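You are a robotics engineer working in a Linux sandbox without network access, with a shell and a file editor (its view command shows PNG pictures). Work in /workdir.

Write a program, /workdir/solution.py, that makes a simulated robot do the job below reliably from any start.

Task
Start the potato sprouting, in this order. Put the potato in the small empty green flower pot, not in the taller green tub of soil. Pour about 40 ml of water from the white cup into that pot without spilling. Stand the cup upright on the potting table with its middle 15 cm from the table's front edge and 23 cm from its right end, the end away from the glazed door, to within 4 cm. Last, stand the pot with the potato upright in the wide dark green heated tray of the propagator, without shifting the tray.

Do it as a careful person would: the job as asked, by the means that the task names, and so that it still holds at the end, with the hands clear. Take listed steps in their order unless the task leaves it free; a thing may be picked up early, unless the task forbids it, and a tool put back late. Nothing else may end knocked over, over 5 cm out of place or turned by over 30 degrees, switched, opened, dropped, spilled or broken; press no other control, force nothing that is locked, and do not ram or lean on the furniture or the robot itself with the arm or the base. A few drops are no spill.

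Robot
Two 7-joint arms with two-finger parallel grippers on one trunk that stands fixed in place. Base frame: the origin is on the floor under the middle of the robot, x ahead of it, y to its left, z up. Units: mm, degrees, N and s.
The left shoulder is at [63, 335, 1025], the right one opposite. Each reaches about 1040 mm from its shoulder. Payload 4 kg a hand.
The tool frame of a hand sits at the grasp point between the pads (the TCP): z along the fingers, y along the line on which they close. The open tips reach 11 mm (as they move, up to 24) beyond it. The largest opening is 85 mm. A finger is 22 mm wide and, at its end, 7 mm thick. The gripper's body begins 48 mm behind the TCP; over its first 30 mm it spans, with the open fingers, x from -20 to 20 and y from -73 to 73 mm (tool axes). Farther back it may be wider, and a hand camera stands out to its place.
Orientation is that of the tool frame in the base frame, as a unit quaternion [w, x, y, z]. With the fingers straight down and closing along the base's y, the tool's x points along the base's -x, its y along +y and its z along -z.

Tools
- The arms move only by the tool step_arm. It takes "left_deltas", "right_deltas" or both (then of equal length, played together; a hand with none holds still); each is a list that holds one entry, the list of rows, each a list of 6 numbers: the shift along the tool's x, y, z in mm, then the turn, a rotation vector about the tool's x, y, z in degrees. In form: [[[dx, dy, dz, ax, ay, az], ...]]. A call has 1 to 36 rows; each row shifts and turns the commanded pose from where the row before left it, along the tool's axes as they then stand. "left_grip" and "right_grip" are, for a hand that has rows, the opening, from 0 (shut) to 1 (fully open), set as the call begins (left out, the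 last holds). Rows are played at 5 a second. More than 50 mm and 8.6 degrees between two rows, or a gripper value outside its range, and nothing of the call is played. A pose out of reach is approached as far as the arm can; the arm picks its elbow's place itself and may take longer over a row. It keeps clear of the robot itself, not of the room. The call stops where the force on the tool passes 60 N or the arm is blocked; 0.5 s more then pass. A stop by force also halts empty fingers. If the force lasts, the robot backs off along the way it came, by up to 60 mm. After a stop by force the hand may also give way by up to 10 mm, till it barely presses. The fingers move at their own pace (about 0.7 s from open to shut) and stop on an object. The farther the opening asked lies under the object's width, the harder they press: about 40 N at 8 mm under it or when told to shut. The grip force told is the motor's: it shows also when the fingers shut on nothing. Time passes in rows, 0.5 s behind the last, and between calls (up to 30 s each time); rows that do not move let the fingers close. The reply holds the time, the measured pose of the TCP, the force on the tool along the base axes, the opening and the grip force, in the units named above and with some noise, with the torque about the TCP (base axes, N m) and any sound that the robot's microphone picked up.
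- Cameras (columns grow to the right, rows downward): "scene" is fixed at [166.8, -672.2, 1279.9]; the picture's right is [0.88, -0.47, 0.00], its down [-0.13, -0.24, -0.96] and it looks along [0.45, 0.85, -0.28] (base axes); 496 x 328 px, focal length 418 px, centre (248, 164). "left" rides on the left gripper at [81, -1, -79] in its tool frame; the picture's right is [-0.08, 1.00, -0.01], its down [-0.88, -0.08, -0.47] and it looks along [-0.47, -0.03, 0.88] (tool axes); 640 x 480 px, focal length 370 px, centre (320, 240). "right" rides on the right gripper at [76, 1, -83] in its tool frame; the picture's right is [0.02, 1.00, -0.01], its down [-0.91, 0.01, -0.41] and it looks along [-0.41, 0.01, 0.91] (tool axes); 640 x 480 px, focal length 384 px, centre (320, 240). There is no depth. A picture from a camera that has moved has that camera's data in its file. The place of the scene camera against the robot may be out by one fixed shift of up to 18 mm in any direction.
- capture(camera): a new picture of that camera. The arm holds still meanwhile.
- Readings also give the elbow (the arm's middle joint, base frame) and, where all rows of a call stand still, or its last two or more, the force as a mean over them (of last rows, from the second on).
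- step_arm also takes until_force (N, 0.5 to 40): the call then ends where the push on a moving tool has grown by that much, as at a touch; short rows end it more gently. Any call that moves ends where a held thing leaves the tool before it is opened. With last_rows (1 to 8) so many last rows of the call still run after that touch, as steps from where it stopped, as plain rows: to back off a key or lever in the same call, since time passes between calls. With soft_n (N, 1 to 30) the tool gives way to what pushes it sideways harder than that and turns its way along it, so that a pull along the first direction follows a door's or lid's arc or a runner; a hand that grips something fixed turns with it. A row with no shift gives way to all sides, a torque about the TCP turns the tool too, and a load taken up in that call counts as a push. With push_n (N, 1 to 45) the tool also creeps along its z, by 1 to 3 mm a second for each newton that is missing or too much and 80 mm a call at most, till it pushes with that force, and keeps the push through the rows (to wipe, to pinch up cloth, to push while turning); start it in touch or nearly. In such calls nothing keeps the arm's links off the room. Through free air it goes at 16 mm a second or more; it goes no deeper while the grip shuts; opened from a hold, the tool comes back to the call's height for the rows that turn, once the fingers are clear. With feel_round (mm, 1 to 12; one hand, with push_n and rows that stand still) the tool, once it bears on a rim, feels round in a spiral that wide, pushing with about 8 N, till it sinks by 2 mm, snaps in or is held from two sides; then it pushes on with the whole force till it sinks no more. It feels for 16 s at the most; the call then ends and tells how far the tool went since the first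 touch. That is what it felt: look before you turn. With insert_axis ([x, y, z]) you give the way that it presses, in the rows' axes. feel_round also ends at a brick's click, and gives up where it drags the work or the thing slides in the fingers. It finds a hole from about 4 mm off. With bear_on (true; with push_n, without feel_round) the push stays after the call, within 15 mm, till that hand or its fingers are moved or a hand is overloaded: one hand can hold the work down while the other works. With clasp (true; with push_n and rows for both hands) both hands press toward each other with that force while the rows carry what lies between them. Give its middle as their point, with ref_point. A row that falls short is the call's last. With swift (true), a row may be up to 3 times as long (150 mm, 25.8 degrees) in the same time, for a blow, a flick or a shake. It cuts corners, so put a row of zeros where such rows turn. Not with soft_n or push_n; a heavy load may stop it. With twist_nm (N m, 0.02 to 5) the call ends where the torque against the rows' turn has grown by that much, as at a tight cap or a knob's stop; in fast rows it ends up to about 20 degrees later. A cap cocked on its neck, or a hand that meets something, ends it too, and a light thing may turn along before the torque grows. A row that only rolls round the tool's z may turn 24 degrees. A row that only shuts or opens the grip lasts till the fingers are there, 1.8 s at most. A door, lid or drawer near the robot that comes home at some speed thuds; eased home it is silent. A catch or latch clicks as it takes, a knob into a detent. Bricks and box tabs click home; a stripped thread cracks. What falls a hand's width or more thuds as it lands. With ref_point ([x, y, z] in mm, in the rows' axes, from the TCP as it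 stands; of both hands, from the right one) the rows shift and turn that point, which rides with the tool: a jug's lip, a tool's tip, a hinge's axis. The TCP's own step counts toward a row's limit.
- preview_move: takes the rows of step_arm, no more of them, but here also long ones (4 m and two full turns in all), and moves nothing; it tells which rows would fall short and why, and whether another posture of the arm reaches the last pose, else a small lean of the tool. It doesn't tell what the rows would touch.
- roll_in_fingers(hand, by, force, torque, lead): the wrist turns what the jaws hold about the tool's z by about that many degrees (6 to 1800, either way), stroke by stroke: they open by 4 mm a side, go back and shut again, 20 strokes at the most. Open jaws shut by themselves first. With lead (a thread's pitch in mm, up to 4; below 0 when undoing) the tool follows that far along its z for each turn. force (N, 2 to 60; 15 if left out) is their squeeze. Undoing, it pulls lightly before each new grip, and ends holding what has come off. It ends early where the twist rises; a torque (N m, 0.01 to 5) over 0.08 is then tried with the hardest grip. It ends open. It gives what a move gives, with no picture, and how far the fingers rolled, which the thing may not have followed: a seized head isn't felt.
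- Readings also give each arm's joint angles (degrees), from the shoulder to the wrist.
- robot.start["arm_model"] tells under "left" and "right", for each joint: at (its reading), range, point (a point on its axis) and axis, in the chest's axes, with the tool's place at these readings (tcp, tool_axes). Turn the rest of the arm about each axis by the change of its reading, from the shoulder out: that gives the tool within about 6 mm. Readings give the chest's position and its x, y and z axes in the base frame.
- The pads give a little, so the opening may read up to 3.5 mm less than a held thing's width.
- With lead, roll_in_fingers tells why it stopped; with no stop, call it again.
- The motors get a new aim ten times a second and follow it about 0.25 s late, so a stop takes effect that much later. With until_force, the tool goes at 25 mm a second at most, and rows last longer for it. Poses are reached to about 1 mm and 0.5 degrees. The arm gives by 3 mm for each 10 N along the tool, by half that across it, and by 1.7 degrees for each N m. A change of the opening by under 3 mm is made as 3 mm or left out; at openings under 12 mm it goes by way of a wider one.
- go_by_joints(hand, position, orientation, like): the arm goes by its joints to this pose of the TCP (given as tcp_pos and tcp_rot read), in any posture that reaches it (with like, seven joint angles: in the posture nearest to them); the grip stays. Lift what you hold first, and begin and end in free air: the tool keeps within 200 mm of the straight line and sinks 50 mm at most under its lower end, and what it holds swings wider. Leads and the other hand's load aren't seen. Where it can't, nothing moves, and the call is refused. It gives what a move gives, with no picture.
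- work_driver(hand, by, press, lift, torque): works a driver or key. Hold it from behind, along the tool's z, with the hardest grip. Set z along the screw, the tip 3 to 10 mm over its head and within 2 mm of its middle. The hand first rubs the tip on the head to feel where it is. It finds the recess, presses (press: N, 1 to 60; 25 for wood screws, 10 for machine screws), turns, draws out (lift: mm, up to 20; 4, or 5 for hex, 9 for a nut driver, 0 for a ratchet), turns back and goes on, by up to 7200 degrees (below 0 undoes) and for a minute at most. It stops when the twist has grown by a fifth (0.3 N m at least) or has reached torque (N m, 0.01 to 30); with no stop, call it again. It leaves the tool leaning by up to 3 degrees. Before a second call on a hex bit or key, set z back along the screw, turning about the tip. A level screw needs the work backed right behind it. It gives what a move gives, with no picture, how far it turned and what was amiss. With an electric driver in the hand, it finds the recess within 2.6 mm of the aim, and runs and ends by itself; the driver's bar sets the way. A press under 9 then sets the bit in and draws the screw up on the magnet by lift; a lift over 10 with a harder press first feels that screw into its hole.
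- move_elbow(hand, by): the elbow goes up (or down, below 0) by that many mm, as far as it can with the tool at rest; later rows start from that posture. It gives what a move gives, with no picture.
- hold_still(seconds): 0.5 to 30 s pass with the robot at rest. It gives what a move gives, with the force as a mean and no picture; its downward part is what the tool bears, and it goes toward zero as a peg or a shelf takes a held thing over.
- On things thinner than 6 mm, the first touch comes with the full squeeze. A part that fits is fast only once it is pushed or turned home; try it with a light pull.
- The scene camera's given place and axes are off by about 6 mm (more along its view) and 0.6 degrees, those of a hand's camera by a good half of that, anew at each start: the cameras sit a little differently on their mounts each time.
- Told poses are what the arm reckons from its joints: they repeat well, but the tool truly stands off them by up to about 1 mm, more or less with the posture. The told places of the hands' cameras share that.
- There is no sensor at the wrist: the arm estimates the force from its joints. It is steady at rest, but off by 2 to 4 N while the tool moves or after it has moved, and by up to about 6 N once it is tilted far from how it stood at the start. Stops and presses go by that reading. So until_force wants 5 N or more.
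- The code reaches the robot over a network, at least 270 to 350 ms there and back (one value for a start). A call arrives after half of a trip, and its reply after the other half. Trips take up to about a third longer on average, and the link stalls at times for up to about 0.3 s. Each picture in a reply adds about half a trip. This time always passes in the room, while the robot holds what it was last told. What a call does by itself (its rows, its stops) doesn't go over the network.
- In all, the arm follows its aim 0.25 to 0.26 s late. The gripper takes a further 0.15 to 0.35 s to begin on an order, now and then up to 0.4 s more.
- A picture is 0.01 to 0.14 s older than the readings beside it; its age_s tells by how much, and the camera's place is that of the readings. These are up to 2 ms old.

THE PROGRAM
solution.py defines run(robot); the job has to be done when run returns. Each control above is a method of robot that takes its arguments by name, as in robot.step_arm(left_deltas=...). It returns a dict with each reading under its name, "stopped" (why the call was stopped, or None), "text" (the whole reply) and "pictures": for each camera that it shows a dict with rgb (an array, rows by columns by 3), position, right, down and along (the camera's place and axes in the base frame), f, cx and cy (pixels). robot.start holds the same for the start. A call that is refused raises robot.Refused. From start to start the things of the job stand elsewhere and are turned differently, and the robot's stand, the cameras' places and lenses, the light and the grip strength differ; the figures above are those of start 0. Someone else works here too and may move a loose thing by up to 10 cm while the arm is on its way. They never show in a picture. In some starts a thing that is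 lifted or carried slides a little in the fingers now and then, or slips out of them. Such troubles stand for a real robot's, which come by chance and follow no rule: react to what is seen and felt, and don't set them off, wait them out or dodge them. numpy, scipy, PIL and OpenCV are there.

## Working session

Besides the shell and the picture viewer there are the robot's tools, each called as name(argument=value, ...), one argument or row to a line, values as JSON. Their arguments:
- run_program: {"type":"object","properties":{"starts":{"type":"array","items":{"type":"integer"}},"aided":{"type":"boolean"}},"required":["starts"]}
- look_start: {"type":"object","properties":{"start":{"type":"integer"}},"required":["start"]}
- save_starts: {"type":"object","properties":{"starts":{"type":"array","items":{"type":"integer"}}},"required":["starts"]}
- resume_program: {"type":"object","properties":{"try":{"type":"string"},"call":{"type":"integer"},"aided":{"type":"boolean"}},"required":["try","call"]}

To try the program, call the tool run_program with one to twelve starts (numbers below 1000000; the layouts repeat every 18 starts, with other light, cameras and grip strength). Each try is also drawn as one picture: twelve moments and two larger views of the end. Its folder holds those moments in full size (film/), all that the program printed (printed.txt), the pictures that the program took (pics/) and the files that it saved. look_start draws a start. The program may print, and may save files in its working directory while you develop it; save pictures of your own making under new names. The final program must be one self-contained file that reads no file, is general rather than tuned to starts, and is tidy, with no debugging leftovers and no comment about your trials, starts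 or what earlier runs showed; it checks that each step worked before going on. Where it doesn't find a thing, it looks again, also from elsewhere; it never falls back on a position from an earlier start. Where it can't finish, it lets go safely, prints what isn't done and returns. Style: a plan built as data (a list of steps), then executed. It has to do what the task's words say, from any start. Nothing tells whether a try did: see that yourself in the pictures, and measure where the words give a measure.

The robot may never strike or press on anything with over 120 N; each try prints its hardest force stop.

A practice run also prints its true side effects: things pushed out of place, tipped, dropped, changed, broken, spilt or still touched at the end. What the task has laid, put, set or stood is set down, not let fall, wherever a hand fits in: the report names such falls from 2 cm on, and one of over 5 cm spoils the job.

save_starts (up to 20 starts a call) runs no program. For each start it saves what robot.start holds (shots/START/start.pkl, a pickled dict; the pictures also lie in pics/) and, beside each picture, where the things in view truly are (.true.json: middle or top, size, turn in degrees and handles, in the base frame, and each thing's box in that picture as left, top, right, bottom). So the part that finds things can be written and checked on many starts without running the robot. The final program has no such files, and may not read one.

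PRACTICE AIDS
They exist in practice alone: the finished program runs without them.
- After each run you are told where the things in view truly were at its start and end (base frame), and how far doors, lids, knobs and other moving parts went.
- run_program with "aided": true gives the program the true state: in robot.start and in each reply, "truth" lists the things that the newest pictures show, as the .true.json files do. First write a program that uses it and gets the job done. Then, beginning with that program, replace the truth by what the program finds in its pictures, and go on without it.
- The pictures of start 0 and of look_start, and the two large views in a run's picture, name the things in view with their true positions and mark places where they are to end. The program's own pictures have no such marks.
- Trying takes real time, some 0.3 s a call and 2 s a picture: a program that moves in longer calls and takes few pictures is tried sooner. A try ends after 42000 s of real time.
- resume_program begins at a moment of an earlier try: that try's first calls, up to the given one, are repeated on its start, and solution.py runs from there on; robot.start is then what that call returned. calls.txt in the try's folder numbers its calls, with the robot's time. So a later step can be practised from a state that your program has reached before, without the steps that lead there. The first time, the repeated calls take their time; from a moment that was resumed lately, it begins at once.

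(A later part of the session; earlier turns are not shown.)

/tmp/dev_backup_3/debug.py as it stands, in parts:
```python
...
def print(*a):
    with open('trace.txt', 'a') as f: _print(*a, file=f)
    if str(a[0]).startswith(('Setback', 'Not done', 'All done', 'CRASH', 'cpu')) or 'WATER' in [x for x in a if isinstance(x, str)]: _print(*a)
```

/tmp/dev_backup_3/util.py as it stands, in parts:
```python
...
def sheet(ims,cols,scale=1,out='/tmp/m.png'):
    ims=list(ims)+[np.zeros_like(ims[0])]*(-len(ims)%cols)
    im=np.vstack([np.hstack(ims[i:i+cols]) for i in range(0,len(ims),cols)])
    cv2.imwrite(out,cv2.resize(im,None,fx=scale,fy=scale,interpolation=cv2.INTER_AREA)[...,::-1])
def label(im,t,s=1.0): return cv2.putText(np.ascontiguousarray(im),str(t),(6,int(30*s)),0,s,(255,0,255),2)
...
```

View /tmp/m.png

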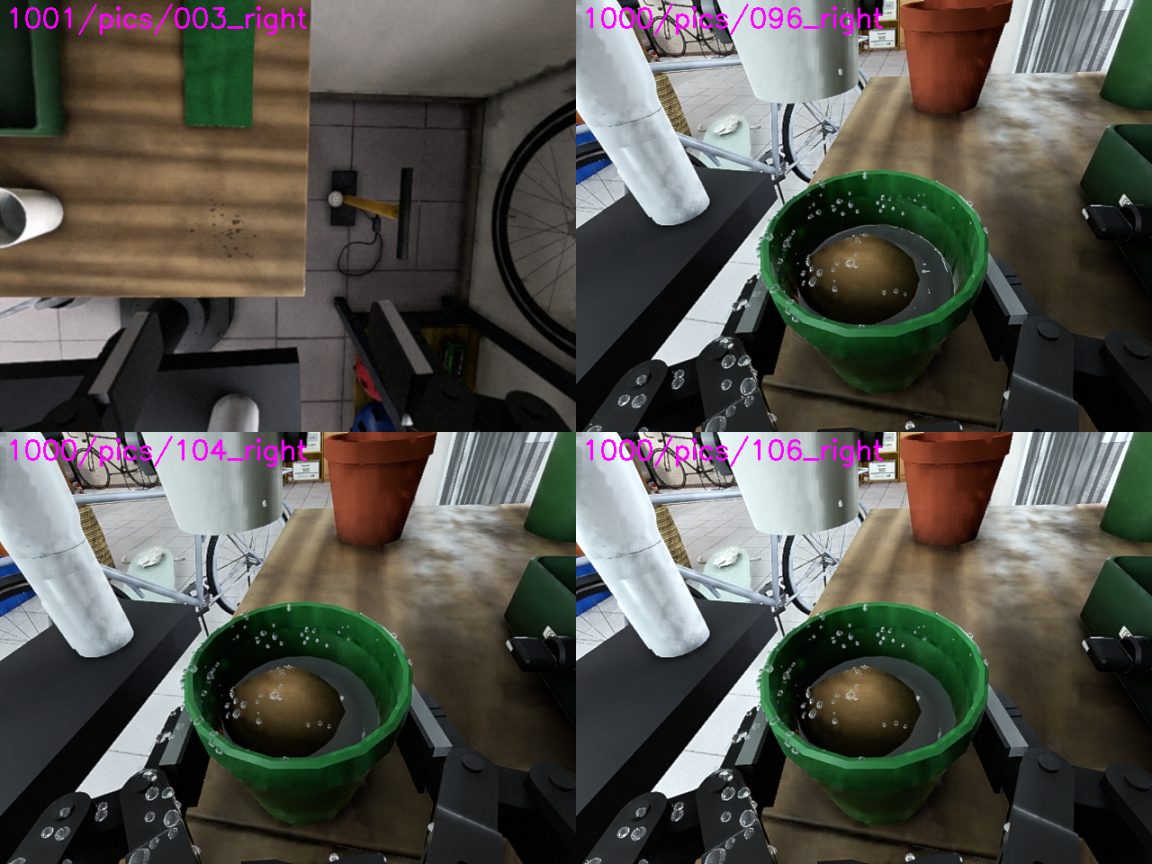

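```bash
cd /workdir; cat > dev/wet.py <<'E'
import sys; sys.path.insert(0,'/workdir/dev')
from util import *
ims=[]
for run in sorted(sum([glob.glob(f'/workdir/runs/{a}*') for a in sys.argv[2:]],[])):
    P=sorted(glob.glob(run+'/pics/*_right.json')); J=[json.load(open(p)) for p in P]
    key=[k for k in J[0] if 'pos' in k][0]; ax=[k for k in J[0] if 'along' in k or 'look' in k]
    level=[p for p,j in zip(P,J) if j[ax[0]][2]>-.72]
    if len(level)>4: ims.append(label(cv2.imread(level[int(sys.argv[1])][:-4]+'png')[...,::-1],run.split('/')[-1]))
sheet(ims,3 if len(ims)<10 else 4,.8 if len(ims)<10 else .6)
E
head -c 500 runs/043_start1000/pics/110_right.json; python dev/wet.py -1 043
```

```text
{"position": [517.7, -61.7, 1054.9], "right": [0.9662, 0.2467, -0.075], "down": [0.1027, -0.6352, -0.7655], "along": [-0.2366, 0.732, -0.639], "f": 324.4, "cx": 320.0, "cy": 240.0, "age_s": 0.041}
```

View /tmp/m.png

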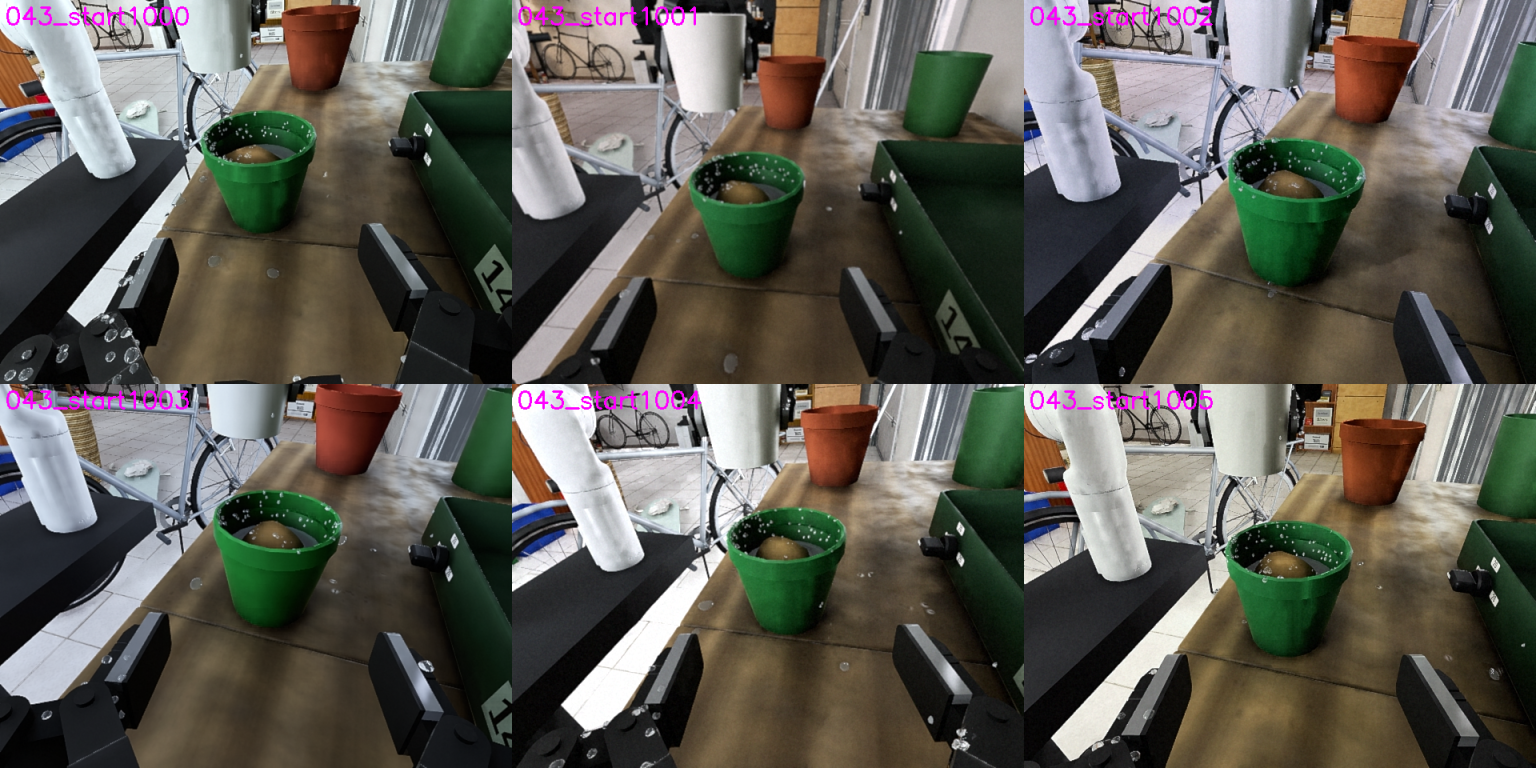

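run_program(
  starts=[1006,1007,1008,1009,1010,1011,1012,1013,1014,1015,1016,1017],
)

```text
start 1006: the program ran to its end; ended at 255 s after 144 calls; force stops 0; side effects: none; picture: runs/044_start1006/film.png
truly, at the start (base frame, mm): potato middle [541.0, 257.0, 931.0], turned -31.0 degrees; nursery pot middle [482.0, 25.0, 943.0], turned -146.0 degrees; degreaser cup middle [469.0, -114.0, 942.0], turned -94.0 degrees; potting table top top [477.0, 5.0, 907.0], turned -94.0 degrees; propagator tray top [716.0, -9.0, 911.0], turned -94.0 degrees; grow light switch middle [665.0, -136.0, 1249.0], turned to -14.0 degrees (shut -14.0, open 14.0); propagator heat dial middle [600.0, 98.0, 933.0], turned to 0.0 degrees (shut 0.0, open 180.0); clay pot middle [530.0, 397.0, 961.0], turned -87.0 degrees; heated propagator middle [726.0, -10.0, 1085.0], turned -94.0 degrees
truly, at the end (base frame, mm): nursery pot middle [714.0, -11.0, 947.0], turned 164.0 degrees; degreaser cup middle [520.0, -267.0, 942.0], turned -124.0 degrees; potting table top top [477.0, 5.0, 907.0], turned -94.0 degrees; propagator tray top [716.0, -9.0, 911.0], turned -94.0 degrees; clay pot middle [530.0, 397.0, 961.0], turned -87.0 degrees; tub of potting soil middle [745.0, 370.0, 967.0], turned -96.0 degrees; garden rag middle [693.0, -384.0, 909.0], its own corners [[606.0, -337.0, 908.0], [606.0, -338.0, 910.0], [783.0, -352.0, 910.0], [784.0, -351.0, 908.0]], 57% lying open; heated propagator plug middle [867.0, -319.0, 1087.0], turned -94.0 degrees; cress drawer middle [772.0, -712.0, 1180.0], slid to 0.0 (shut 0.0, open 115.0); propagator heat dial middle [600.0, 98.0, 933.0], turned to 0.0 degrees (shut 0.0, open 180.0)
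truly, parts that move: grow light switch turns from -14 (shut) to 14 (open) degrees: -14 at the start, -14 to -14 on the way, -14 at the end; propagator heat dial turns from 0 (shut) to 180 (open) degrees: 0 at the start, 0 to 0 on the way, 0 at the end; chervil drawer slides from 0 (shut) to 115 (open) mm: 0 at the start, 0 to 0 on the way, 0 at the end; cress drawer slides from 0 (shut) to 115 (open) mm: 0 at the start, 0 to 0 on the way, 0 at the end; poppy drawer slides from 0 (shut) to 115 (open) mm: 0 at the start, 0 to 0 on the way, 0 at the end
Done: find the table's front right corner
Done: measure the table's height
Done: find the things on the table
Setback: the potato slipped out of the fingers.
Done: put the potato in the pot
Done: bring the cup to the pot
Done: steady the pot
Poured: 41 ml, by the level in the cup.
Done: pour the water into the pot
Done: let go of the pot
Done: stand the cup at its place
Done: stand the pot in the tray
Done: see that the cup is still at its place

start 1007: the program ran to its end; ended at 263 s after 140 calls; force stops 0; side effects: none; picture: runs/044_start1007/film.png
truly, at the start (base frame, mm): potato middle [502.0, 297.0, 928.0], turned 46.0 degrees; nursery pot middle [494.0, 63.0, 940.0], turned 102.0 degrees; degreaser cup middle [526.0, -88.0, 939.0], turned 66.0 degrees; potting table top top [492.0, 50.0, 904.0], turned -89.0 degrees; propagator tray top [732.0, 55.0, 908.0], turned -89.0 degrees; clay pot middle [519.0, 428.0, 958.0], turned -142.0 degrees; grow light switch middle [691.0, -76.0, 1246.0], turned to -14.0 degrees (shut -14.0, open 14.0); propagator heat dial middle [608.0, 153.0, 930.0], turned to 0.0 degrees (shut 0.0, open 180.0); heated propagator middle [742.0, 55.0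, 1082.0], turned -89.0 degrees
truly, at the end (base frame, mm): nursery pot middle [730.0, 54.0, 944.0], turned 85.0 degrees; degreaser cup middle [559.0, -220.0, 939.0], turned 36.0 degrees; potting table top top [492.0, 50.0, 904.0], turned -89.0 degrees; propagator tray top [732.0, 55.0, 908.0], turned -89.0 degrees; clay pot middle [519.0, 428.0, 958.0], turned -142.0 degrees; key safe door middle [813.0, 434.0, 1307.0], turned to 0.0 degrees (shut 0.0, open 110.0); tub of potting soil middle [743.0, 425.0, 964.0], turned -121.0 degrees; grow light switch middle [691.0, -76.0, 1246.0], turned to -14.0 degrees (shut -14.0, open 14.0); propagator heat dial middle [608.0, 153.0, 930.0], turned to 0.0 degrees (shut 0.0, open 180.0); garden rag middle [740.0, -320.0, 906.0], its own corners [[649.0, -281.0, 905.0], [650.0, -282.0, 907.0], [827.0, -281.0, 907.0], [828.0, -279.0, 905.0]], 57% lying open
truly, parts that move: grow light switch turns from -14 (shut) to 14 (open) degrees: -14 at the start, -14 to -14 on the way, -14 at the end; propagator heat dial turns from 0 (shut) to 180 (open) degrees: 0 at the start, 0 to 0 on the way, 0 at the end; key safe door turns from 0 (shut) to 110 (open) degrees: 0 at the start, 0 to 0 on the way, 0 at the end
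Done: find the table's front right corner
Done: measure the table's height
Done: find the things on the table
Done: put the potato in the pot
Done: bring the cup to the pot
Done: steady the pot
Poured: 40 ml, by the level in the cup.
Done: pour the water into the pot
Done: let go of the pot
Done: stand the cup at its place
Done: stand the pot in the tray
Done: see that the cup is still at its place

start 1008: the program ran to its end; ended at 239 s after 125 calls; force stops 0; side effects: none; picture: runs/044_start1008/film.png
truly, at the start (base frame, mm): potato middle [539.0, 281.0, 926.0], turned -36.0 degrees; nursery pot middle [499.0, 46.0, 938.0], turned 30.0 degrees; degreaser cup middle [511.0, -105.0, 938.0], turned 27.0 degrees; potting table top top [512.0, 32.0, 902.0], turned -89.0 degrees; propagator tray top [752.0, 35.0, 906.0], turned -89.0 degrees; grow light switch middle [710.0, -95.0, 1245.0], turned to -14.0 degrees (shut -14.0, open 14.0); propagator heat dial middle [629.0, 134.0, 928.0], turned to 0.0 degrees (shut 0.0, open 180.0); clay pot middle [539.0, 417.0, 956.0], turned -77.0 degrees
truly, at the end (base frame, mm): potato middle [780.0, 37.0, 939.0], turned -104.0 degrees; nursery pot middle [780.0, 39.0, 942.0], turned 56.0 degrees; degreaser cup middle [577.0, -236.0, 938.0], turned -3.0 degrees; potting table top top [512.0, 32.0, 902.0], turned -89.0 degrees; propagator tray top [752.0, 35.0, 906.0], turned -89.0 degrees; clay pot middle [539.0, 417.0, 956.0], turned -77.0 degrees; key safe door middle [836.0, 413.0, 1305.0], turned to 0.0 degrees (shut 0.0, open 110.0); grow light switch middle [710.0, -95.0, 1245.0], turned to -14.0 degrees (shut -14.0, open 14.0); tub of potting soil middle [769.0, 422.0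, 962.0], turned -55.0 degrees; propagator heat dial middle [629.0, 134.0, 928.0], turned to 0.0 degrees (shut 0.0, open 180.0); garden rag middle [756.0, -340.0, 904.0], its own corners [[666.0, -300.0, 903.0], [667.0, -301.0, 905.0], [844.0, -302.0, 905.0], [845.0, -300.0, 903.0]], 57% lying open
truly, parts that move: grow light switch turns from -14 (shut) to 14 (open) degrees: -14 at the start, -14 to -14 on the way, -14 at the end; propagator heat dial turns from 0 (shut) to 180 (open) degrees: 0 at the start, 0 to 0 on the way, 0 at the end; key safe door turns from 0 (shut) to 110 (open) degrees: 0 at the start, 0 to 0 on the way, 0 at the end
Done: find the table's front right corner
Done: measure the table's height
Done: find the things on the table
Done: put the potato in the pot
Done: bring the cup to the pot
Done: steady the pot
Poured: 43 ml, by the level in the cup.
Done: pour the water into the pot
Done: let go of the pot
Done: stand the cup at its place
Done: stand the pot in the tray
Done: see that the cup is still at its place

start 1009: the program ran to its end; ended at 245 s after 128 calls; force stops 0; side effects: none; picture: runs/044_start1009/film.png
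truly, at the start (base frame, mm): potato middle [514.0, 216.0, 924.0], turned 77.0 degrees; nursery pot middle [460.0, 93.0, 936.0], turned 21.0 degrees; degreaser cup middle [505.0, -65.0, 936.0], turned -55.0 degrees; potting table top top [474.0, 53.0, 900.0], turned -86.0 degrees; propagator tray top [713.0, 68.0, 904.0], turned -86.0 degrees; grow light switch middle [678.0, -65.0, 1243.0], turned to -14.0 degrees (shut -14.0, open 14.0); propagator heat dial middle [585.0, 160.0, 926.0], turned to 0.0 degrees (shut 0.0, open 180.0); clay pot middle [489.0, 442.0, 954.0], turned -75.0 degrees; heated propagator middle [723.0, 68.0, 1078.0], turned -86.0 degrees
truly, at the end (base frame, mm): nursery pot middle [712.0, 68.0, 940.0], turned 6.0 degrees; degreaser cup middle [546.0, -215.0, 936.0], turned -86.0 degrees; potting table top top [474.0, 53.0, 900.0], turned -86.0 degrees; propagator tray top [713.0, 68.0, 904.0], turned -86.0 degrees; clay pot middle [489.0, 442.0, 954.0], turned -75.0 degrees; key safe door middle [779.0, 449.0, 1303.0], turned to 0.0 degrees (shut 0.0, open 110.0); tub of potting soil middle [705.0, 446.0, 961.0], turned -60.0 degrees; propagator heat dial middle [585.0, 160.0, 926.0], turned to 0.0 degrees (shut 0.0, open 180.0); garden rag middle [737.0, -307.0, 902.0], its own corners [[644.0, -271.0, 901.0], [645.0, -272.0, 903.0], [822.0, -264.0, 903.0], [823.0, -262.0, 901.0]], 57% lying open
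truly, parts that move: grow light switch turns from -14 (shut) to 14 (open) degrees: -14 at the start, -14 to -14 on the way, -14 at the end; propagator heat dial turns from 0 (shut) to 180 (open) degrees: 0 at the start, 0 to 0 on the way, 0 at the end; key safe door turns from 0 (shut) to 110 (open) degrees: 0 at the start, 0 to 0 on the way, 0 at the end
Done: find the table's front right corner
Done: measure the table's height
Done: find the things on the table
Done: put the potato in the pot
Done: bring the cup to the pot
Done: steady the pot
Poured: 38 ml, by the level in the cup.
Done: pour the water into the pot
Done: let go of the pot
Done: stand the cup at its place
Done: stand the pot in the tray
Done: see that the cup is still at its place

start 1010: the program ran to its end; ended at 298 s after 150 calls; force stops 0; side effects: none; picture: runs/044_start1010/film.png
truly, at the start (base frame, mm): potato middle [487.0, 165.0, 917.0], turned -169.0 degrees; nursery pot middle [477.0, 78.0, 929.0], turned -88.0 degrees; degreaser cup middle [499.0, -80.0, 928.0], turned 32.0 degrees; potting table top top [478.0, 48.0, 893.0], turned -88.0 degrees; propagator tray top [718.0, 54.0, 897.0], turned -88.0 degrees; grow light switch middle [678.0, -77.0, 1235.0], turned to -14.0 degrees (shut -14.0, open 14.0); propagator heat dial middle [593.0, 151.0, 919.0], turned to 0.0 degrees (shut 0.0, open 180.0); clay pot middle [508.0, 436.0, 947.0], turned -47.0 degrees; heated propagator middle [728.0, 55.0, 1071.0], turned -88.0 degrees
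truly, at the end (base frame, mm): nursery pot middle [717.0, 53.0, 933.0], turned -120.0 degrees; degreaser cup middle [546.0, -221.0, 928.0], turned 3.0 degrees; potting table top top [478.0, 48.0, 893.0], turned -88.0 degrees; propagator tray top [718.0, 54.0, 897.0], turned -88.0 degrees; clay pot middle [508.0, 436.0, 947.0], turned -47.0 degrees; tub of potting soil middle [719.0, 431.0, 953.0], turned -29.0 degrees; grow light switch middle [678.0, -77.0, 1235.0], turned to -14.0 degrees (shut -14.0, open 14.0); propagator heat dial middle [593.0, 151.0, 919.0], turned to 0.0 degrees (shut 0.0, open 180.0); garden rag middle [728.0, -321.0, 895.0], its own corners [[637.0, -282.0, 894.0], [637.0, -283.0, 896.0], [815.0, -282.0, 896.0], [816.0, -280.0, 894.0]], 57% lying open; chervil drawer middle [836.0, -640.0, 1238.0], slid to 0.0 (shut 0.0, open 115.0); cress drawer middle [836.0, -640.0, 1166.0], slid to 0.0 (shut 0.0, open 115.0); poppy drawer middle [836.0, -640.0, 1310.0], slid to 0.0 (shut 0.0, open 115.0)
truly, parts that move: grow light switch turns from -14 (shut) to 14 (open) degrees: -14 at the start, -14 to -14 on the way, -14 at the end; propagator heat dial turns from 0 (shut) to 180 (open) degrees: 0 at the start, 0 to 0 on the way, 0 at the end; chervil drawer slides from 0 (shut) to 115 (open) mm: 0 at the start, 0 to 0 on the way, 0 at the end; cress drawer slides from 0 (shut) to 115 (open) mm: 0 at the start, 0 to 0 on the way, 0 at the end; poppy drawer slides from 0 (shut) to 115 (open) mm: 0 at the start, 0 to 0 on the way, 0 at the end
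Done: find the table's front right corner
Done: measure the table's height
Done: find the things on the table
Done: put the potato in the pot
Done: bring the cup to the pot
Done: steady the pot
Poured: 39 ml, by the level in the cup.
Done: pour the water into the pot
Done: let go of the pot
Done: stand the cup at its place
Done: stand the pot in the tray
Done: see that the cup is still at its place

start 1011: the program ran to its end; ended at 252 s after 136 calls; force stops 0; side effects: none; picture: runs/044_start1011/film.png
truly, at the start (base frame, mm): potato middle [594.0, 257.0, 923.0], turned 26.0 degrees; nursery pot middle [528.0, 70.0, 936.0], turned -92.0 degrees; degreaser cup middle [523.0, -89.0, 935.0], turned -160.0 degrees; potting table top top [527.0, 40.0, 900.0], turned -92.0 degrees; propagator tray top [767.0, 33.0, 904.0], turned -92.0 degrees; grow light switch middle [720.0, -96.0, 1242.0], turned to -14.0 degrees (shut -14.0, open 14.0); propagator heat dial middle [648.0, 136.0, 926.0], turned to 0.0 degrees (shut 0.0, open 180.0); clay pot middle [569.0, 412.0, 954.0], turned -117.0 degrees
truly, at the end (base frame, mm): nursery pot middle [766.0, 33.0, 940.0], turned -128.0 degrees; degreaser cup middle [577.0, -231.0, 935.0], turned 170.0 degrees; potting table top top [527.0, 40.0, 900.0], turned -92.0 degrees; propagator tray top [767.0, 33.0, 904.0], turned -92.0 degrees; clay pot middle [569.0, 412.0, 954.0], turned -117.0 degrees; grow light switch middle [720.0, -96.0, 1242.0], turned to -14.0 degrees (shut -14.0, open 14.0); key safe door middle [868.0, 406.0, 1303.0], turned to 0.0 degrees (shut 0.0, open 110.0); garden rag middle [755.0, -343.0, 901.0], its own corners [[667.0, -299.0, 901.0], [667.0, -300.0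, 902.0], [845.0, -308.0, 902.0], [846.0, -307.0, 901.0]], 57% lying open; tub of potting soil middle [811.0, 410.0, 960.0], turned -149.0 degrees; propagator heat dial middle [648.0, 136.0, 926.0], turned to 0.0 degrees (shut 0.0, open 180.0)
truly, parts that move: grow light switch turns from -14 (shut) to 14 (open) degrees: -14 at the start, -14 to -14 on the way, -14 at the end; propagator heat dial turns from 0 (shut) to 180 (open) degrees: 0 at the start, 0 to 0 on the way, 0 at the end; key safe door turns from 0 (shut) to 110 (open) degrees: 0 at the start, 0 to 0 on the way, 0 at the end
Done: find the table's front right corner
Done: measure the table's height
Done: find the things on the table
Done: put the potato in the pot
Done: bring the cup to the pot
Done: steady the pot
Poured: 43 ml, by the level in the cup.
Done: pour the water into the pot
Done: let go of the pot
Done: stand the cup at its place
Done: stand the pot in the tray
Done: see that the cup is still at its place

start 1012: the program ran to its end; ended at 237 s after 129 calls; force stops 0; side effects: none; picture: runs/044_start1012/film.png
truly, at the start (base frame, mm): potato middle [514.0, 247.0, 928.0], turned -114.0 degrees; nursery pot middle [506.0, 30.0, 940.0], turned 141.0 degrees; degreaser cup middle [515.0, -138.0, 940.0], turned -93.0 degrees; potting table top top [521.0, -18.0, 904.0], turned -93.0 degrees; propagator tray top [761.0, -31.0, 908.0], turned -93.0 degrees; grow light switch middle [710.0, -159.0, 1247.0], turned to -14.0 degrees (shut -14.0, open 14.0); clay pot middle [577.0, 353.0, 958.0], turned -125.0 degrees; propagator heat dial middle [645.0, 75.0, 930.0], turned to 0.0 degrees (shut 0.0, open 180.0)
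truly, at the end (base frame, mm): nursery pot middle [761.0, -30.0, 944.0], turned 124.0 degrees; degreaser cup middle [567.0, -290.0, 940.0], turned -107.0 degrees; potting table top top [521.0, -18.0, 904.0], turned -93.0 degrees; propagator tray top [761.0, -31.0, 908.0], turned -93.0 degrees; clay pot middle [577.0, 353.0, 958.0], turned -125.0 degrees; key safe door middle [871.0, 340.0, 1307.0], turned to 0.0 degrees (shut 0.0, open 110.0); garden rag middle [740.0, -406.0, 906.0], its own corners [[653.0, -360.0, 905.0], [653.0, -361.0, 907.0], [830.0, -374.0, 907.0], [831.0, -372.0, 905.0]], 57% lying open; tub of potting soil middle [798.0, 350.0, 964.0], turned -111.0 degrees; second code wheel middle [862.0, 344.0, 1434.0], turned to 0.0 degrees (shut 0.0, open 240.0)
truly, parts that move: grow light switch turns from -14 (shut) to 14 (open) degrees: -14 at the start, -14 to -14 on the way, -14 at the end; propagator heat dial turns from 0 (shut) to 180 (open) degrees: 0 at the start, 0 to 0 on the way, 0 at the end; key safe door turns from 0 (shut) to 110 (open) degrees: 0 at the start, 0 to 0 on the way, 0 at the end; second code wheel turns from 0 (shut) to 240 (open) degrees: 0 at the start, 0 to 0 on the way, 0 at the end
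Done: find the table's front right corner
Done: measure the table's height
Done: find the things on the table
Done: put the potato in the pot
Done: bring the cup to the pot
Done: steady the pot
Poured: 38 ml, by the level in the cup.
Done: pour the water into the pot
Done: let go of the pot
Done: stand the cup at its place
Done: stand the pot in the tray
Done: see that the cup is still at its place

start 1013: the program ran to its end; ended at 552 s after 287 calls; force stops 0; side effects: nursery pot tipped; spilled 14 ml or g; something was spilt; picture: runs/044_start1013/film.png
truly, at the start (base frame, mm): potato middle [432.0, 265.0, 927.0], turned 0.0 degrees; nursery pot middle [497.0, 87.0, 939.0], turned 154.0 degrees; degreaser cup middle [494.0, -44.0, 938.0], turned -88.0 degrees; potting table top top [489.0, 76.0, 903.0], turned -88.0 degrees; propagator tray top [729.0, 85.0, 907.0], turned -88.0 degrees; grow light switch middle [691.0, -47.0, 1245.0], turned to -14.0 degrees (shut -14.0, open 14.0); propagator heat dial middle [604.0, 180.0, 929.0], turned to 0.0 degrees (shut 0.0, open 180.0); clay pot middle [514.0, 446.0, 957.0], turned -146.0 degrees; heated propagator middle [739.0, 85.0, 1081.0], turned -88.0 degrees
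truly, at the end (base frame, mm): potato middle [737.0, -55.0, 931.0], turned -137.0 degrees; nursery pot middle [814.0, -7.0, 940.0], turned -51.0 degrees; degreaser cup middle [557.0, -190.0, 938.0], turned -132.0 degrees; potting table top top [489.0, 76.0, 903.0], turned -88.0 degrees; propagator tray top [729.0, 84.0, 907.0], turned -88.0 degrees; clay pot middle [514.0, 446.0, 957.0], turned -146.0 degrees; key safe door middle [804.0, 465.0, 1306.0], turned to 0.0 degrees (shut 0.0, open 110.0); tub of potting soil middle [730.0, 469.0, 963.0], turned -91.0 degrees; propagator heat dial middle [604.0, 180.0, 929.0], turned to 0.0 degrees (shut 0.0, open 180.0); grow light switch middle [691.0, -47.0, 1245.0], turned to -14.0 degrees (shut -14.0, open 14.0); garden rag middle [743.0, -290.0, 905.0], its own corners [[652.0, -253.0, 904.0], [653.0, -254.0, 906.0], [830.0, -250.0, 906.0], [831.0, -248.0, 904.0]], 57% lying open; heated propagator middle [739.0, 85.0, 1081.0], turned -88.0 degrees
truly, parts that move: grow light switch turns from -14 (shut) to 14 (open) degrees: -14 at the start, -14 to -14 on the way, -14 at the end; propagator heat dial turns from 0 (shut) to 180 (open) degrees: 0 at the start, 0 to 0 on the way, 0 at the end; key safe door turns from 0 (shut) to 110 (open) degrees: 0 at the start, 0 to 0 on the way, 0 at the end
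Done: find the table's front right corner
Done: measure the table's height
Done: find the things on the table
Done: put the potato in the pot
Done: bring the cup to the pot
Done: steady the pot
Poured: 40 ml, by the level in the cup.
Done: pour the water into the pot
Done: let go of the pot
Done: stand the cup at its place
Setback: the pot is nowhere to be seen on the table.
Setback: the pot is nowhere to be seen on the table.
Setback: the pot is nowhere to be seen on the table.
Setback: the pot is nowhere to be seen on the table.
Setback: the pot is nowhere to be seen on the table.
Setback: the pot is nowhere to be seen on the table.
Setback: the pot is nowhere to be seen on the table.
Setback: the pot is nowhere to be seen on the table.
Setback: the right arm did not arrive: it fell short.
Setback: the right arm did not arrive: it fell short.
Not done: stand the pot in the tray; see that the cup is still at its place

start 1014: the program ran to its end; ended at 249 s after 132 calls; force stops 0; side effects: none; picture: runs/044_start1014/film.png
truly, at the start (base frame, mm): potato middle [462.0, 211.0, 914.0], turned 121.0 degrees; nursery pot middle [495.0, 40.0, 926.0], turned -94.0 degrees; degreaser cup middle [475.0, -100.0, 926.0], turned -7.0 degrees; potting table top top [494.0, 10.0, 890.0], turned -94.0 degrees; propagator tray top [733.0, -5.0, 894.0], turned -94.0 degrees; grow light switch middle [682.0, -132.0, 1233.0], turned to -14.0 degrees (shut -14.0, open 14.0); propagator heat dial middle [618.0, 103.0, 916.0], turned to 0.0 degrees (shut 0.0, open 180.0); clay pot middle [538.0, 395.0, 944.0], turned -108.0 degrees; heated propagator middle [743.0, -5.0, 1068.0], turned -94.0 degrees
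truly, at the end (base frame, mm): nursery pot middle [733.0, -6.0, 930.0], turned -106.0 degrees; degreaser cup middle [533.0, -264.0, 926.0], turned -38.0 degrees; potting table top top [494.0, 10.0, 890.0], turned -94.0 degrees; propagator tray top [733.0, -5.0, 894.0], turned -94.0 degrees; clay pot middle [538.0, 395.0, 944.0], turned -108.0 degrees; grow light switch middle [682.0, -132.0, 1233.0], turned to -14.0 degrees (shut -14.0, open 14.0); garden rag middle [709.0, -379.0, 892.0], its own corners [[622.0, -333.0, 891.0], [623.0, -334.0, 893.0], [800.0, -348.0, 893.0], [801.0, -346.0, 891.0]], 57% lying open; tub of potting soil middle [770.0, 368.0, 950.0], turned -142.0 degrees; chervil drawer middle [789.0, -707.0, 1236.0], slid to 0.0 (shut 0.0, open 115.0); cress drawer middle [789.0, -707.0, 1164.0], slid to 0.0 (shut 0.0, open 115.0); heated propagator plug middle [883.0, -315.0, 1070.0], turned -94.0 degrees; poppy drawer middle [789.0, -707.0, 1308.0], slid to 0.0 (shut 0.0, open 115.0)
truly, parts that move: grow light switch turns from -14 (shut) to 14 (open) degrees: -14 at the start, -14 to -14 on the way, -14 at the end; propagator heat dial turns from 0 (shut) to 180 (open) degrees: 0 at the start, 0 to 0 on the way, 0 at the end; chervil drawer slides from 0 (shut) to 115 (open) mm: 0 at the start, 0 to 0 on the way, 0 at the end; cress drawer slides from 0 (shut) to 115 (open) mm: 0 at the start, 0 to 0 on the way, 0 at the end; poppy drawer slides from 0 (shut) to 115 (open) mm: 0 at the start, 0 to 0 on the way, 0 at the end
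Done: find the table's front right corner
Done: measure the table's height
Done: find the things on the table
Done: put the potato in the pot
Done: bring the cup to the pot
Done: steady the pot
Poured: 41 ml, by the level in the cup.
Done: pour the water into the pot
Done: let go of the pot
Done: stand the cup at its place
Done: stand the pot in the tray
Done: see that the cup is still at its place

start 1015: the program ran to its end; ended at 229 s after 127 calls; force stops 0; side effects: none; picture: runs/044_start1015/film.png
truly, at the start (base frame, mm): potato middle [443.0, 206.0, 924.0], turned -25.0 degrees; nursery pot middle [449.0, 77.0, 937.0], turned -94.0 degrees; degreaser cup middle [425.0, -69.0, 936.0], turned 129.0 degrees; potting table top top [446.0, 47.0, 901.0], turned -94.0 degrees; propagator tray top [686.0, 29.0, 905.0], turned -94.0 degrees; grow light switch middle [632.0, -97.0, 1243.0], turned to -14.0 degrees (shut -14.0, open 14.0); propagator heat dial middle [572.0, 138.0, 927.0], turned to 0.0 degrees (shut 0.0, open 180.0); clay pot middle [494.0, 421.0, 955.0], turned -81.0 degrees; heated propagator middle [696.0, 28.0, 1078.0], turned -94.0 degrees
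truly, at the end (base frame, mm): potato middle [688.0, 32.0, 936.0], turned -144.0 degrees; nursery pot middle [686.0, 32.0, 941.0], turned -142.0 degrees; degreaser cup middle [487.0, -226.0, 936.0], turned 85.0 degrees; potting table top top [446.0, 47.0, 901.0], turned -94.0 degrees; propagator tray top [686.0, 29.0, 905.0], turned -94.0 degrees; clay pot middle [494.0, 421.0, 955.0], turned -81.0 degrees; key safe door middle [804.0, 398.0, 1303.0], turned to 0.0 degrees (shut 0.0, open 110.0); grow light switch middle [632.0, -97.0, 1243.0], turned to -14.0 degrees (shut -14.0, open 14.0); garden rag middle [657.0, -345.0, 902.0], its own corners [[570.0, -297.0, 902.0], [571.0, -298.0, 903.0], [747.0, -315.0, 903.0], [748.0, -313.0, 902.0]], 57% lying open; tub of potting soil middle [726.0, 408.0, 961.0], turned -89.0 degrees; heated propagator plug middle [831.0, -283.0, 1081.0], turned -94.0 degrees; propagator heat dial middle [572.0, 138.0, 927.0], turned to 0.0 degrees (shut 0.0, open 180.0)
truly, parts that move: grow light switch turns from -14 (shut) to 14 (open) degrees: -14 at the start, -14 to -14 on the way, -14 at the end; propagator heat dial turns from 0 (shut) to 180 (open) degrees: 0 at the start, 0 to 0 on the way, 0 at the end; key safe door turns from 0 (shut) to 110 (open) degrees: 0 at the start, 0 to 0 on the way, 0 at the end
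Done: find the table's front right corner
Done: measure the table's height
Done: find the things on the table
Done: put the potato in the pot
Done: bring the cup to the pot
Done: steady the pot
Poured: 41 ml, by the level in the cup.
Done: pour the water into the pot
Done: let go of the pot
Done: stand the cup at its place
Done: stand the pot in the tray
Done: see that the cup is still at its place

start 1016: the program ran to its end; ended at 259 s after 133 calls; force stops 0; side effects: none; picture: runs/044_start1016/film.png
truly, at the start (base frame, mm): potato middle [375.0, 259.0, 914.0], turned 101.0 degrees; nursery pot middle [419.0, 107.0, 926.0], turned 138.0 degrees; degreaser cup middle [461.0, -68.0, 926.0], turned 59.0 degrees; potting table top top [431.0, 68.0, 891.0], turned -87.0 degrees; propagator tray top [671.0, 78.0, 894.0], turned -87.0 degrees; grow light switch middle [633.0, -53.0, 1233.0], turned to -14.0 degrees (shut -14.0, open 14.0); propagator heat dial middle [545.0, 173.0, 916.0], turned to 0.0 degrees (shut 0.0, open 180.0); clay pot middle [450.0, 438.0, 944.0], turned -93.0 degrees; heated propagator middle [681.0, 79.0, 1068.0], turned -87.0 degrees; key safe door middle [744.0, 459.0, 1293.0], turned to 0.0 degrees (shut 0.0, open 110.0); tub of potting soil middle [672.0, 471.0, 951.0], turned -128.0 degrees
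truly, at the end (base frame, mm): nursery pot middle [671.0, 77.0, 930.0], turned 139.0 degrees; degreaser cup middle [505.0, -198.0, 926.0], turned 29.0 degrees; potting table top top [431.0, 68.0, 891.0], turned -87.0 degrees; propagator tray top [671.0, 78.0, 894.0], turned -87.0 degrees; clay pot middle [450.0, 438.0, 944.0], turned -93.0 degrees; tub of potting soil middle [672.0, 471.0, 951.0], turned -128.0 degrees; propagator heat dial middle [545.0, 173.0, 916.0], turned to 0.0 degrees (shut 0.0, open 180.0); garden rag middle [687.0, -297.0, 892.0], its own corners [[596.0, -259.0, 891.0], [596.0, -260.0, 893.0], [774.0, -256.0, 893.0], [774.0, -254.0, 891.0]], 57% lying open; heated propagator middle [681.0, 79.0, 1068.0], turned -87.0 degrees
truly, parts that move: grow light switch turns from -14 (shut) to 14 (open) degrees: -14 at the start, -14 to -14 on the way, -14 at the end; propagator heat dial turns from 0 (shut) to 180 (open) degrees: 0 at the start, 0 to 0 on the way, 0 at the end; key safe door turns from 0 (shut) to 110 (open) degrees: 0 at the start, 0 to 0 on the way, 0 at the end
Done: find the table's front right corner
Done: measure the table's height
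Done: find the things on the table
Done: put the potato in the pot
Done: bring the cup to the pot
Done: steady the pot
Poured: 42 ml, by the level in the cup.
Done: pour the water into the pot
Done: let go of the pot
Done: stand the cup at its place
Done: stand the pot in the tray
Done: see that the cup is still at its place

start 1017: the program ran to its end; ended at 246 s after 128 calls; force stops 0; side effects: none; picture: runs/044_start1017/film.png
truly, at the start (base frame, mm): potato middle [489.0, 250.0, 920.0], turned -111.0 degrees; nursery pot middle [512.0, 35.0, 932.0], turned 41.0 degrees; degreaser cup middle [496.0, -144.0, 931.0], turned 49.0 degrees; potting table top top [499.0, -9.0, 896.0], turned -96.0 degrees; propagator tray top [737.0, -34.0, 900.0], turned -96.0 degrees; grow light switch middle [681.0, -158.0, 1238.0], turned to -14.0 degrees (shut -14.0, open 14.0); propagator heat dial middle [627.0, 79.0, 922.0], turned to 0.0 degrees (shut 0.0, open 180.0); clay pot middle [573.0, 375.0, 950.0], turned -126.0 degrees; heated propagator middle [747.0, -35.0, 1074.0], turned -96.0 degrees
truly, at the end (base frame, mm): nursery pot middle [738.0, -35.0, 936.0], turned 19.0 degrees; degreaser cup middle [530.0, -282.0, 931.0], turned 19.0 degrees; potting table top top [499.0, -9.0, 896.0], turned -96.0 degrees; propagator tray top [737.0, -34.0, 900.0], turned -96.0 degrees; clay pot middle [573.0, 375.0, 950.0], turned -126.0 degrees; grow light switch middle [681.0, -158.0, 1238.0], turned to -14.0 degrees (shut -14.0, open 14.0); garden rag middle [698.0, -407.0, 898.0], its own corners [[613.0, -356.0, 897.0], [614.0, -358.0, 899.0], [790.0, -379.0, 899.0], [791.0, -377.0, 897.0]], 57% lying open; key safe door middle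 [865.0, 332.0, 1299.0], turned to 0.0 degrees (shut 0.0, open 110.0); tub of potting soil middle [806.0, 331.0, 956.0], turned -118.0 degrees
truly, parts that move: grow light switch turns from -14 (shut) to 14 (open) degrees: -14 at the start, -14 to -14 on the way, -14 at the end; propagator heat dial turns from 0 (shut) to 180 (open) degrees: 0 at the start, 0 to 0 on the way, 0 at the end; key safe door turns from 0 (shut) to 110 (open) degrees: 0 at the start, 0 to 0 on the way, 0 at the end
Done: find the table's front right corner
Done: measure the table's height
Done: find the things on the table
Done: put the potato in the pot
Done: bring the cup to the pot
Done: steady the pot
Poured: 40 ml, by the level in the cup.
Done: pour the water into the pot
Done: let go of the pot
Done: stand the cup at its place
Done: stand the pot in the tray
Done: see that the cup is still at its place
```

```bash
cd /workdir; sed -n 76,135p runs/044_start1013/calls.txt | awk '{printf "%s:%s:%s ",$1,$2,substr($4,1,4)}'; echo; python - <<'E'
import sys; sys.path.insert(0,'/workdir/dev')
from util import *
for r in ('044_start1013','044_start1008'):
    P=sorted(glob.glob(f'/workdir/runs/{r}/pics/*_right.json')); J=[json.load(open(p)) for p in P]
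    print([(p[-14:-11],[round(x) for x in j['position']]) for p,j in zip(P,J)][5:34])
E
```

```text
76:125.4:capt 77:129.4:hold 78:129.7:capt 79:133.8:hold 80:134.1:capt 81:136.6:step 82:139.1:step 83:140.9:step 84:141.5:prev 85:144.8:step 86:145.2:capt 87:147.2:step 88:147.6:capt 89:149.7:step 90:150.2:capt 91:152.8:step 92:153.3:capt 93:155.5:step 94:156.0:capt 95:156.6:capt 96:159.5:step 97:164.3:step 98:169.8:step 99:171.7:hold 100:176.4:step 101:179.1:step 102:179.4:capt 103:180.0:capt 104:180.7:capt 105:184.7:hold 106:185.1:capt 107:189.1:hold 108:189.5:capt 109:193.6:hold 110:194.0:capt 111:198.1:hold 112:198.6:capt 113:202.7:hold 114:203.0:capt 115:207.1:hold 116:207.4:capt 117:211.5:hold 118:212.0:capt 119:216.0:hold 120:216.3:capt 121:220.4:hold 122:220.8:capt 123:224.8:hold 124:225.2:capt 125:229.3:hold 126:229.7:capt 127:233.7:hold 128:234.0:capt 129:238.1:hold 130:238.5:capt 131:242.7:hold 132:243.1:capt 133:247.2:hold 134:247.5:capt 135:251.6:hold 
[('083', [539, 57, 1064]), ('085', [539, 58, 1083]), ('088', [468, 69, 1084]), ('093', [468, 69, 1064]), ('094', [468, 69, 1064]), ('097', [468, 69, 1064]), ('099', [468, 69, 1064]), ('107', [512, -75, 1051]), ('109', [499, -38, 1045]), ('111', [488, -1, 1038]), ('114', [488, -1, 1038]), ('128', [488, -1, 1038]), ('130', [488, -1, 1038]), ('133', [488, -1, 1038]), ('135', [488, -1, 1038]), ('137', [488, -1, 1038]), ('140', [488, -1, 1038]), ('142', [488, -1, 1038]), ('144', [488, -1, 1038]), ('147', [488, -1, 1038]), ('149', [488, -1, 1038]), ('151', [488, -1, 1038]), ('154', [488, -1, 1038]), ('156', [488, -1, 1038]), ('158', [488, -1, 1038]), ('161', [488, -1, 1038]), ('163', [488, -1, 1038]), ('165', [488, -1, 1038]), ('168', [488, -1, 1038])]
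[('078', [523, -24, 1047]), ('093', [523, -24, 1047]), ('095', [523, -24, 1046]), ('098', [523, -24, 1046]), ('101', [548, -110, 1061]), ('121', [453, 17, 1129]), ('123', [477, 30, 1099]), ('126', [500, 44, 1070]), ('128', [499, 44, 1071]), ('130', [499, 44, 1090]), ('134', [753, 31, 1095]), ('139', [754, 30, 1080]), ('140', [754, 30, 1080]), ('143', [754, 30, 1080]), ('145', [754, 30, 1080]), ('148', [702, 1, 1147]), ('149', [702, 1, 1147]), ('152', [533, -415, 1328]), ('153', [533, -415, 1328])]
```

```bash
cd /workdir; sed -n 136,215p runs/044_start1013/calls.txt | awk '{printf "%s:%s:%s ",$1,$2,substr($4,1,4)}'; echo; python - <<'E'
import sys; sys.path.insert(0,'/workdir/dev')
from util import *
r='044_start1013'
P=sorted(glob.glob(f'/workdir/runs/{r}/pics/*_right.json')); J=[json.load(open(p)) for p in P]
k=[i for i,j in enumerate(J) if j['position'][0]>650]
print([(P[i][-14:-11],[round(x) for x in J[i]['position']]) for i in range(k[0]-8,k[0]+10)])
ims=[label(cv2.imread(P[i][:-4]+'png')[...,::-1],P[i][-14:-11]) for i in range(k[0]-1,k[0]+7)]
ims+=[label(cv2.imread(f'/workdir/runs/044_start1008/pics/{n}_right.png')[...,::-1],f'1008 {n}') for n in (134,139,145,148)]
sheet(ims,4,.6)
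E
```

```text
136:252.1:capt 137:256.1:hold 138:256.5:capt 139:260.7:hold 140:261.1:capt 141:265.2:hold 142:265.5:capt 143:269.6:hold 144:269.9:capt 145:274.1:hold 146:274.6:capt 147:278.6:hold 148:279.2:capt 149:283.2:hold 150:283.6:capt 151:287.7:hold 152:288.1:capt 153:292.1:hold 154:292.5:capt 155:296.5:hold 156:296.9:capt 157:300.9:hold 158:301.4:capt 159:305.5:hold 160:305.8:capt 161:309.8:hold 162:310.2:capt 163:314.3:hold 164:314.6:capt 165:317.1:step 166:319.6:step 167:319.9:capt 168:325.2:step 169:325.9:prev 170:333.2:step 171:333.6:capt 172:334.9:step 173:338.3:step 174:339.8:hold 175:340.2:capt 176:342.8:step 177:345.3:step 178:345.6:capt 179:351.1:step 180:353.1:step 181:353.8:prev 182:358.6:step 183:359.0:capt 184:363.2:step 185:363.6:capt 186:366.3:step 187:366.7:capt 188:369.6:step 189:370.0:capt 190:372.3:step 191:372.8:capt 192:375.0:step 193:375.3:capt 194:378.2:step 195:378.5:capt 196:381.1:step 197:381.4:capt 198:384.2:step 199:384.6:capt 200:387.1:step 201:387.5:capt 202:389.7:step 203:391.7:step 204:392.2:prev 205:396.8:step 206:397.2:capt 207:401.2:step 208:401.5:capt 209:404.2:step 210:404.6:capt 211:407.3:step 212:407.7:capt 213:410.3:step 214:410.6:capt 215:412.8:step Traceback (most recent call last):
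  File "<stdin>", line 6, in <module>
IndexError: list index out of range
```

View /tmp/m.png

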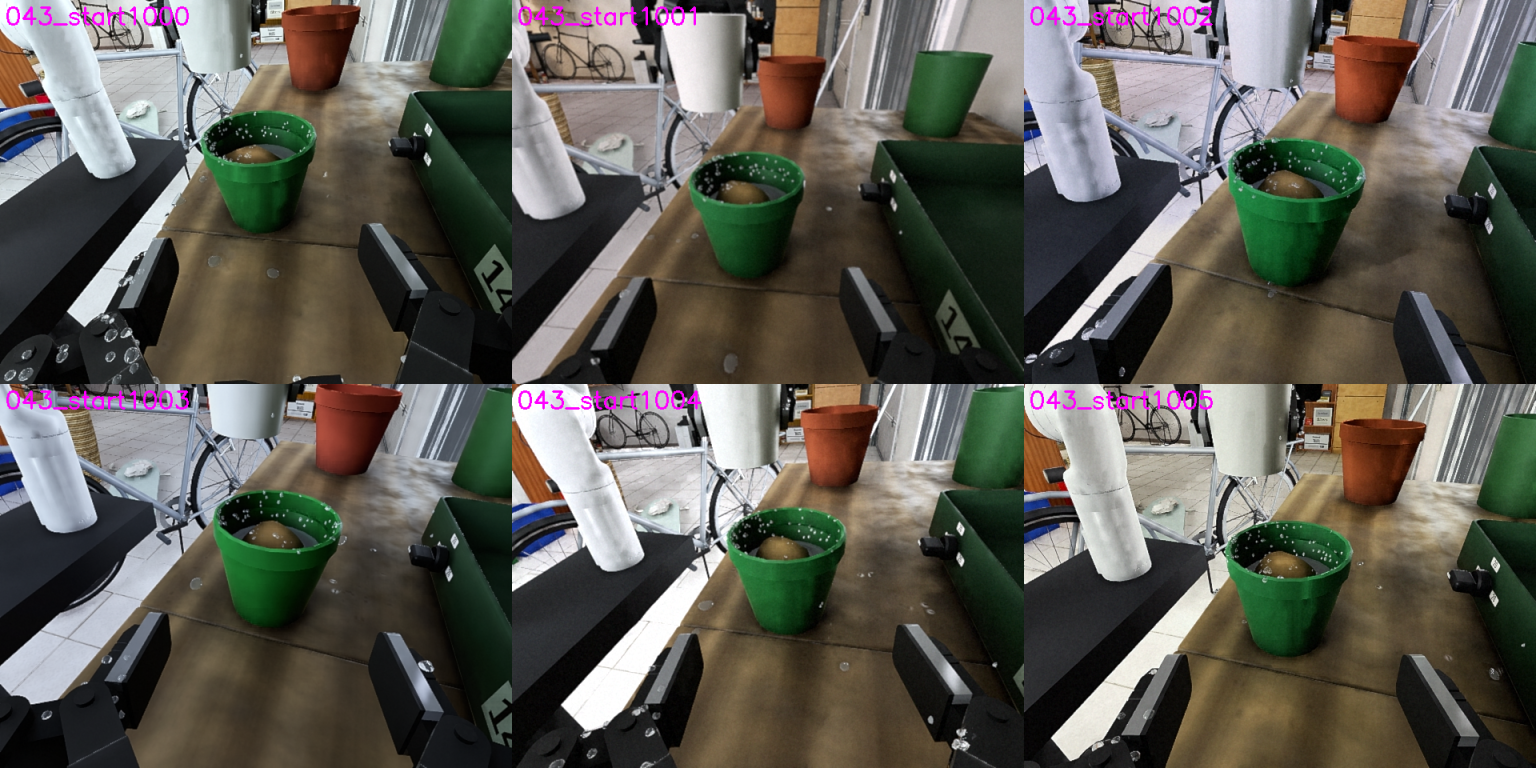

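```bash
cd /workdir; ls runs/044_start1013/film; python - <<'E'
import sys; sys.path.insert(0,'/workdir/dev')
from util import *
r='044_start1013'
P=sorted(glob.glob(f'/workdir/runs/{r}/pics/*.png')); print([p.split('/')[-1][:5] for p in P if 190<int(p.split('/')[-1][:3])<235])
def get(n): p=[p for p in P if int(p.split('/')[-1][:3])>=n][0]; return label(cv2.imread(p)[...,::-1],p.split('/')[-1][:5])
sheet([get(n) for n in (114,128,130,151,172,193,196,198,200,205,219,225)],4,.6)
E
```

```text
00_0s.png
01_26s.png
02_56s.png
03_81s.png
04_105s.png
05_137s.png
06_176s.png
07_229s.png
08_288s.png
09_363s.png
10_452s.png
11_552s.png
['193_r', '195_r', '197_r', '200_r', '205_l', '209_l', '213_l', '218_r', '221_r', '223_r', '225_r', '227_r', '229_r', '231_r', '233_r']
```

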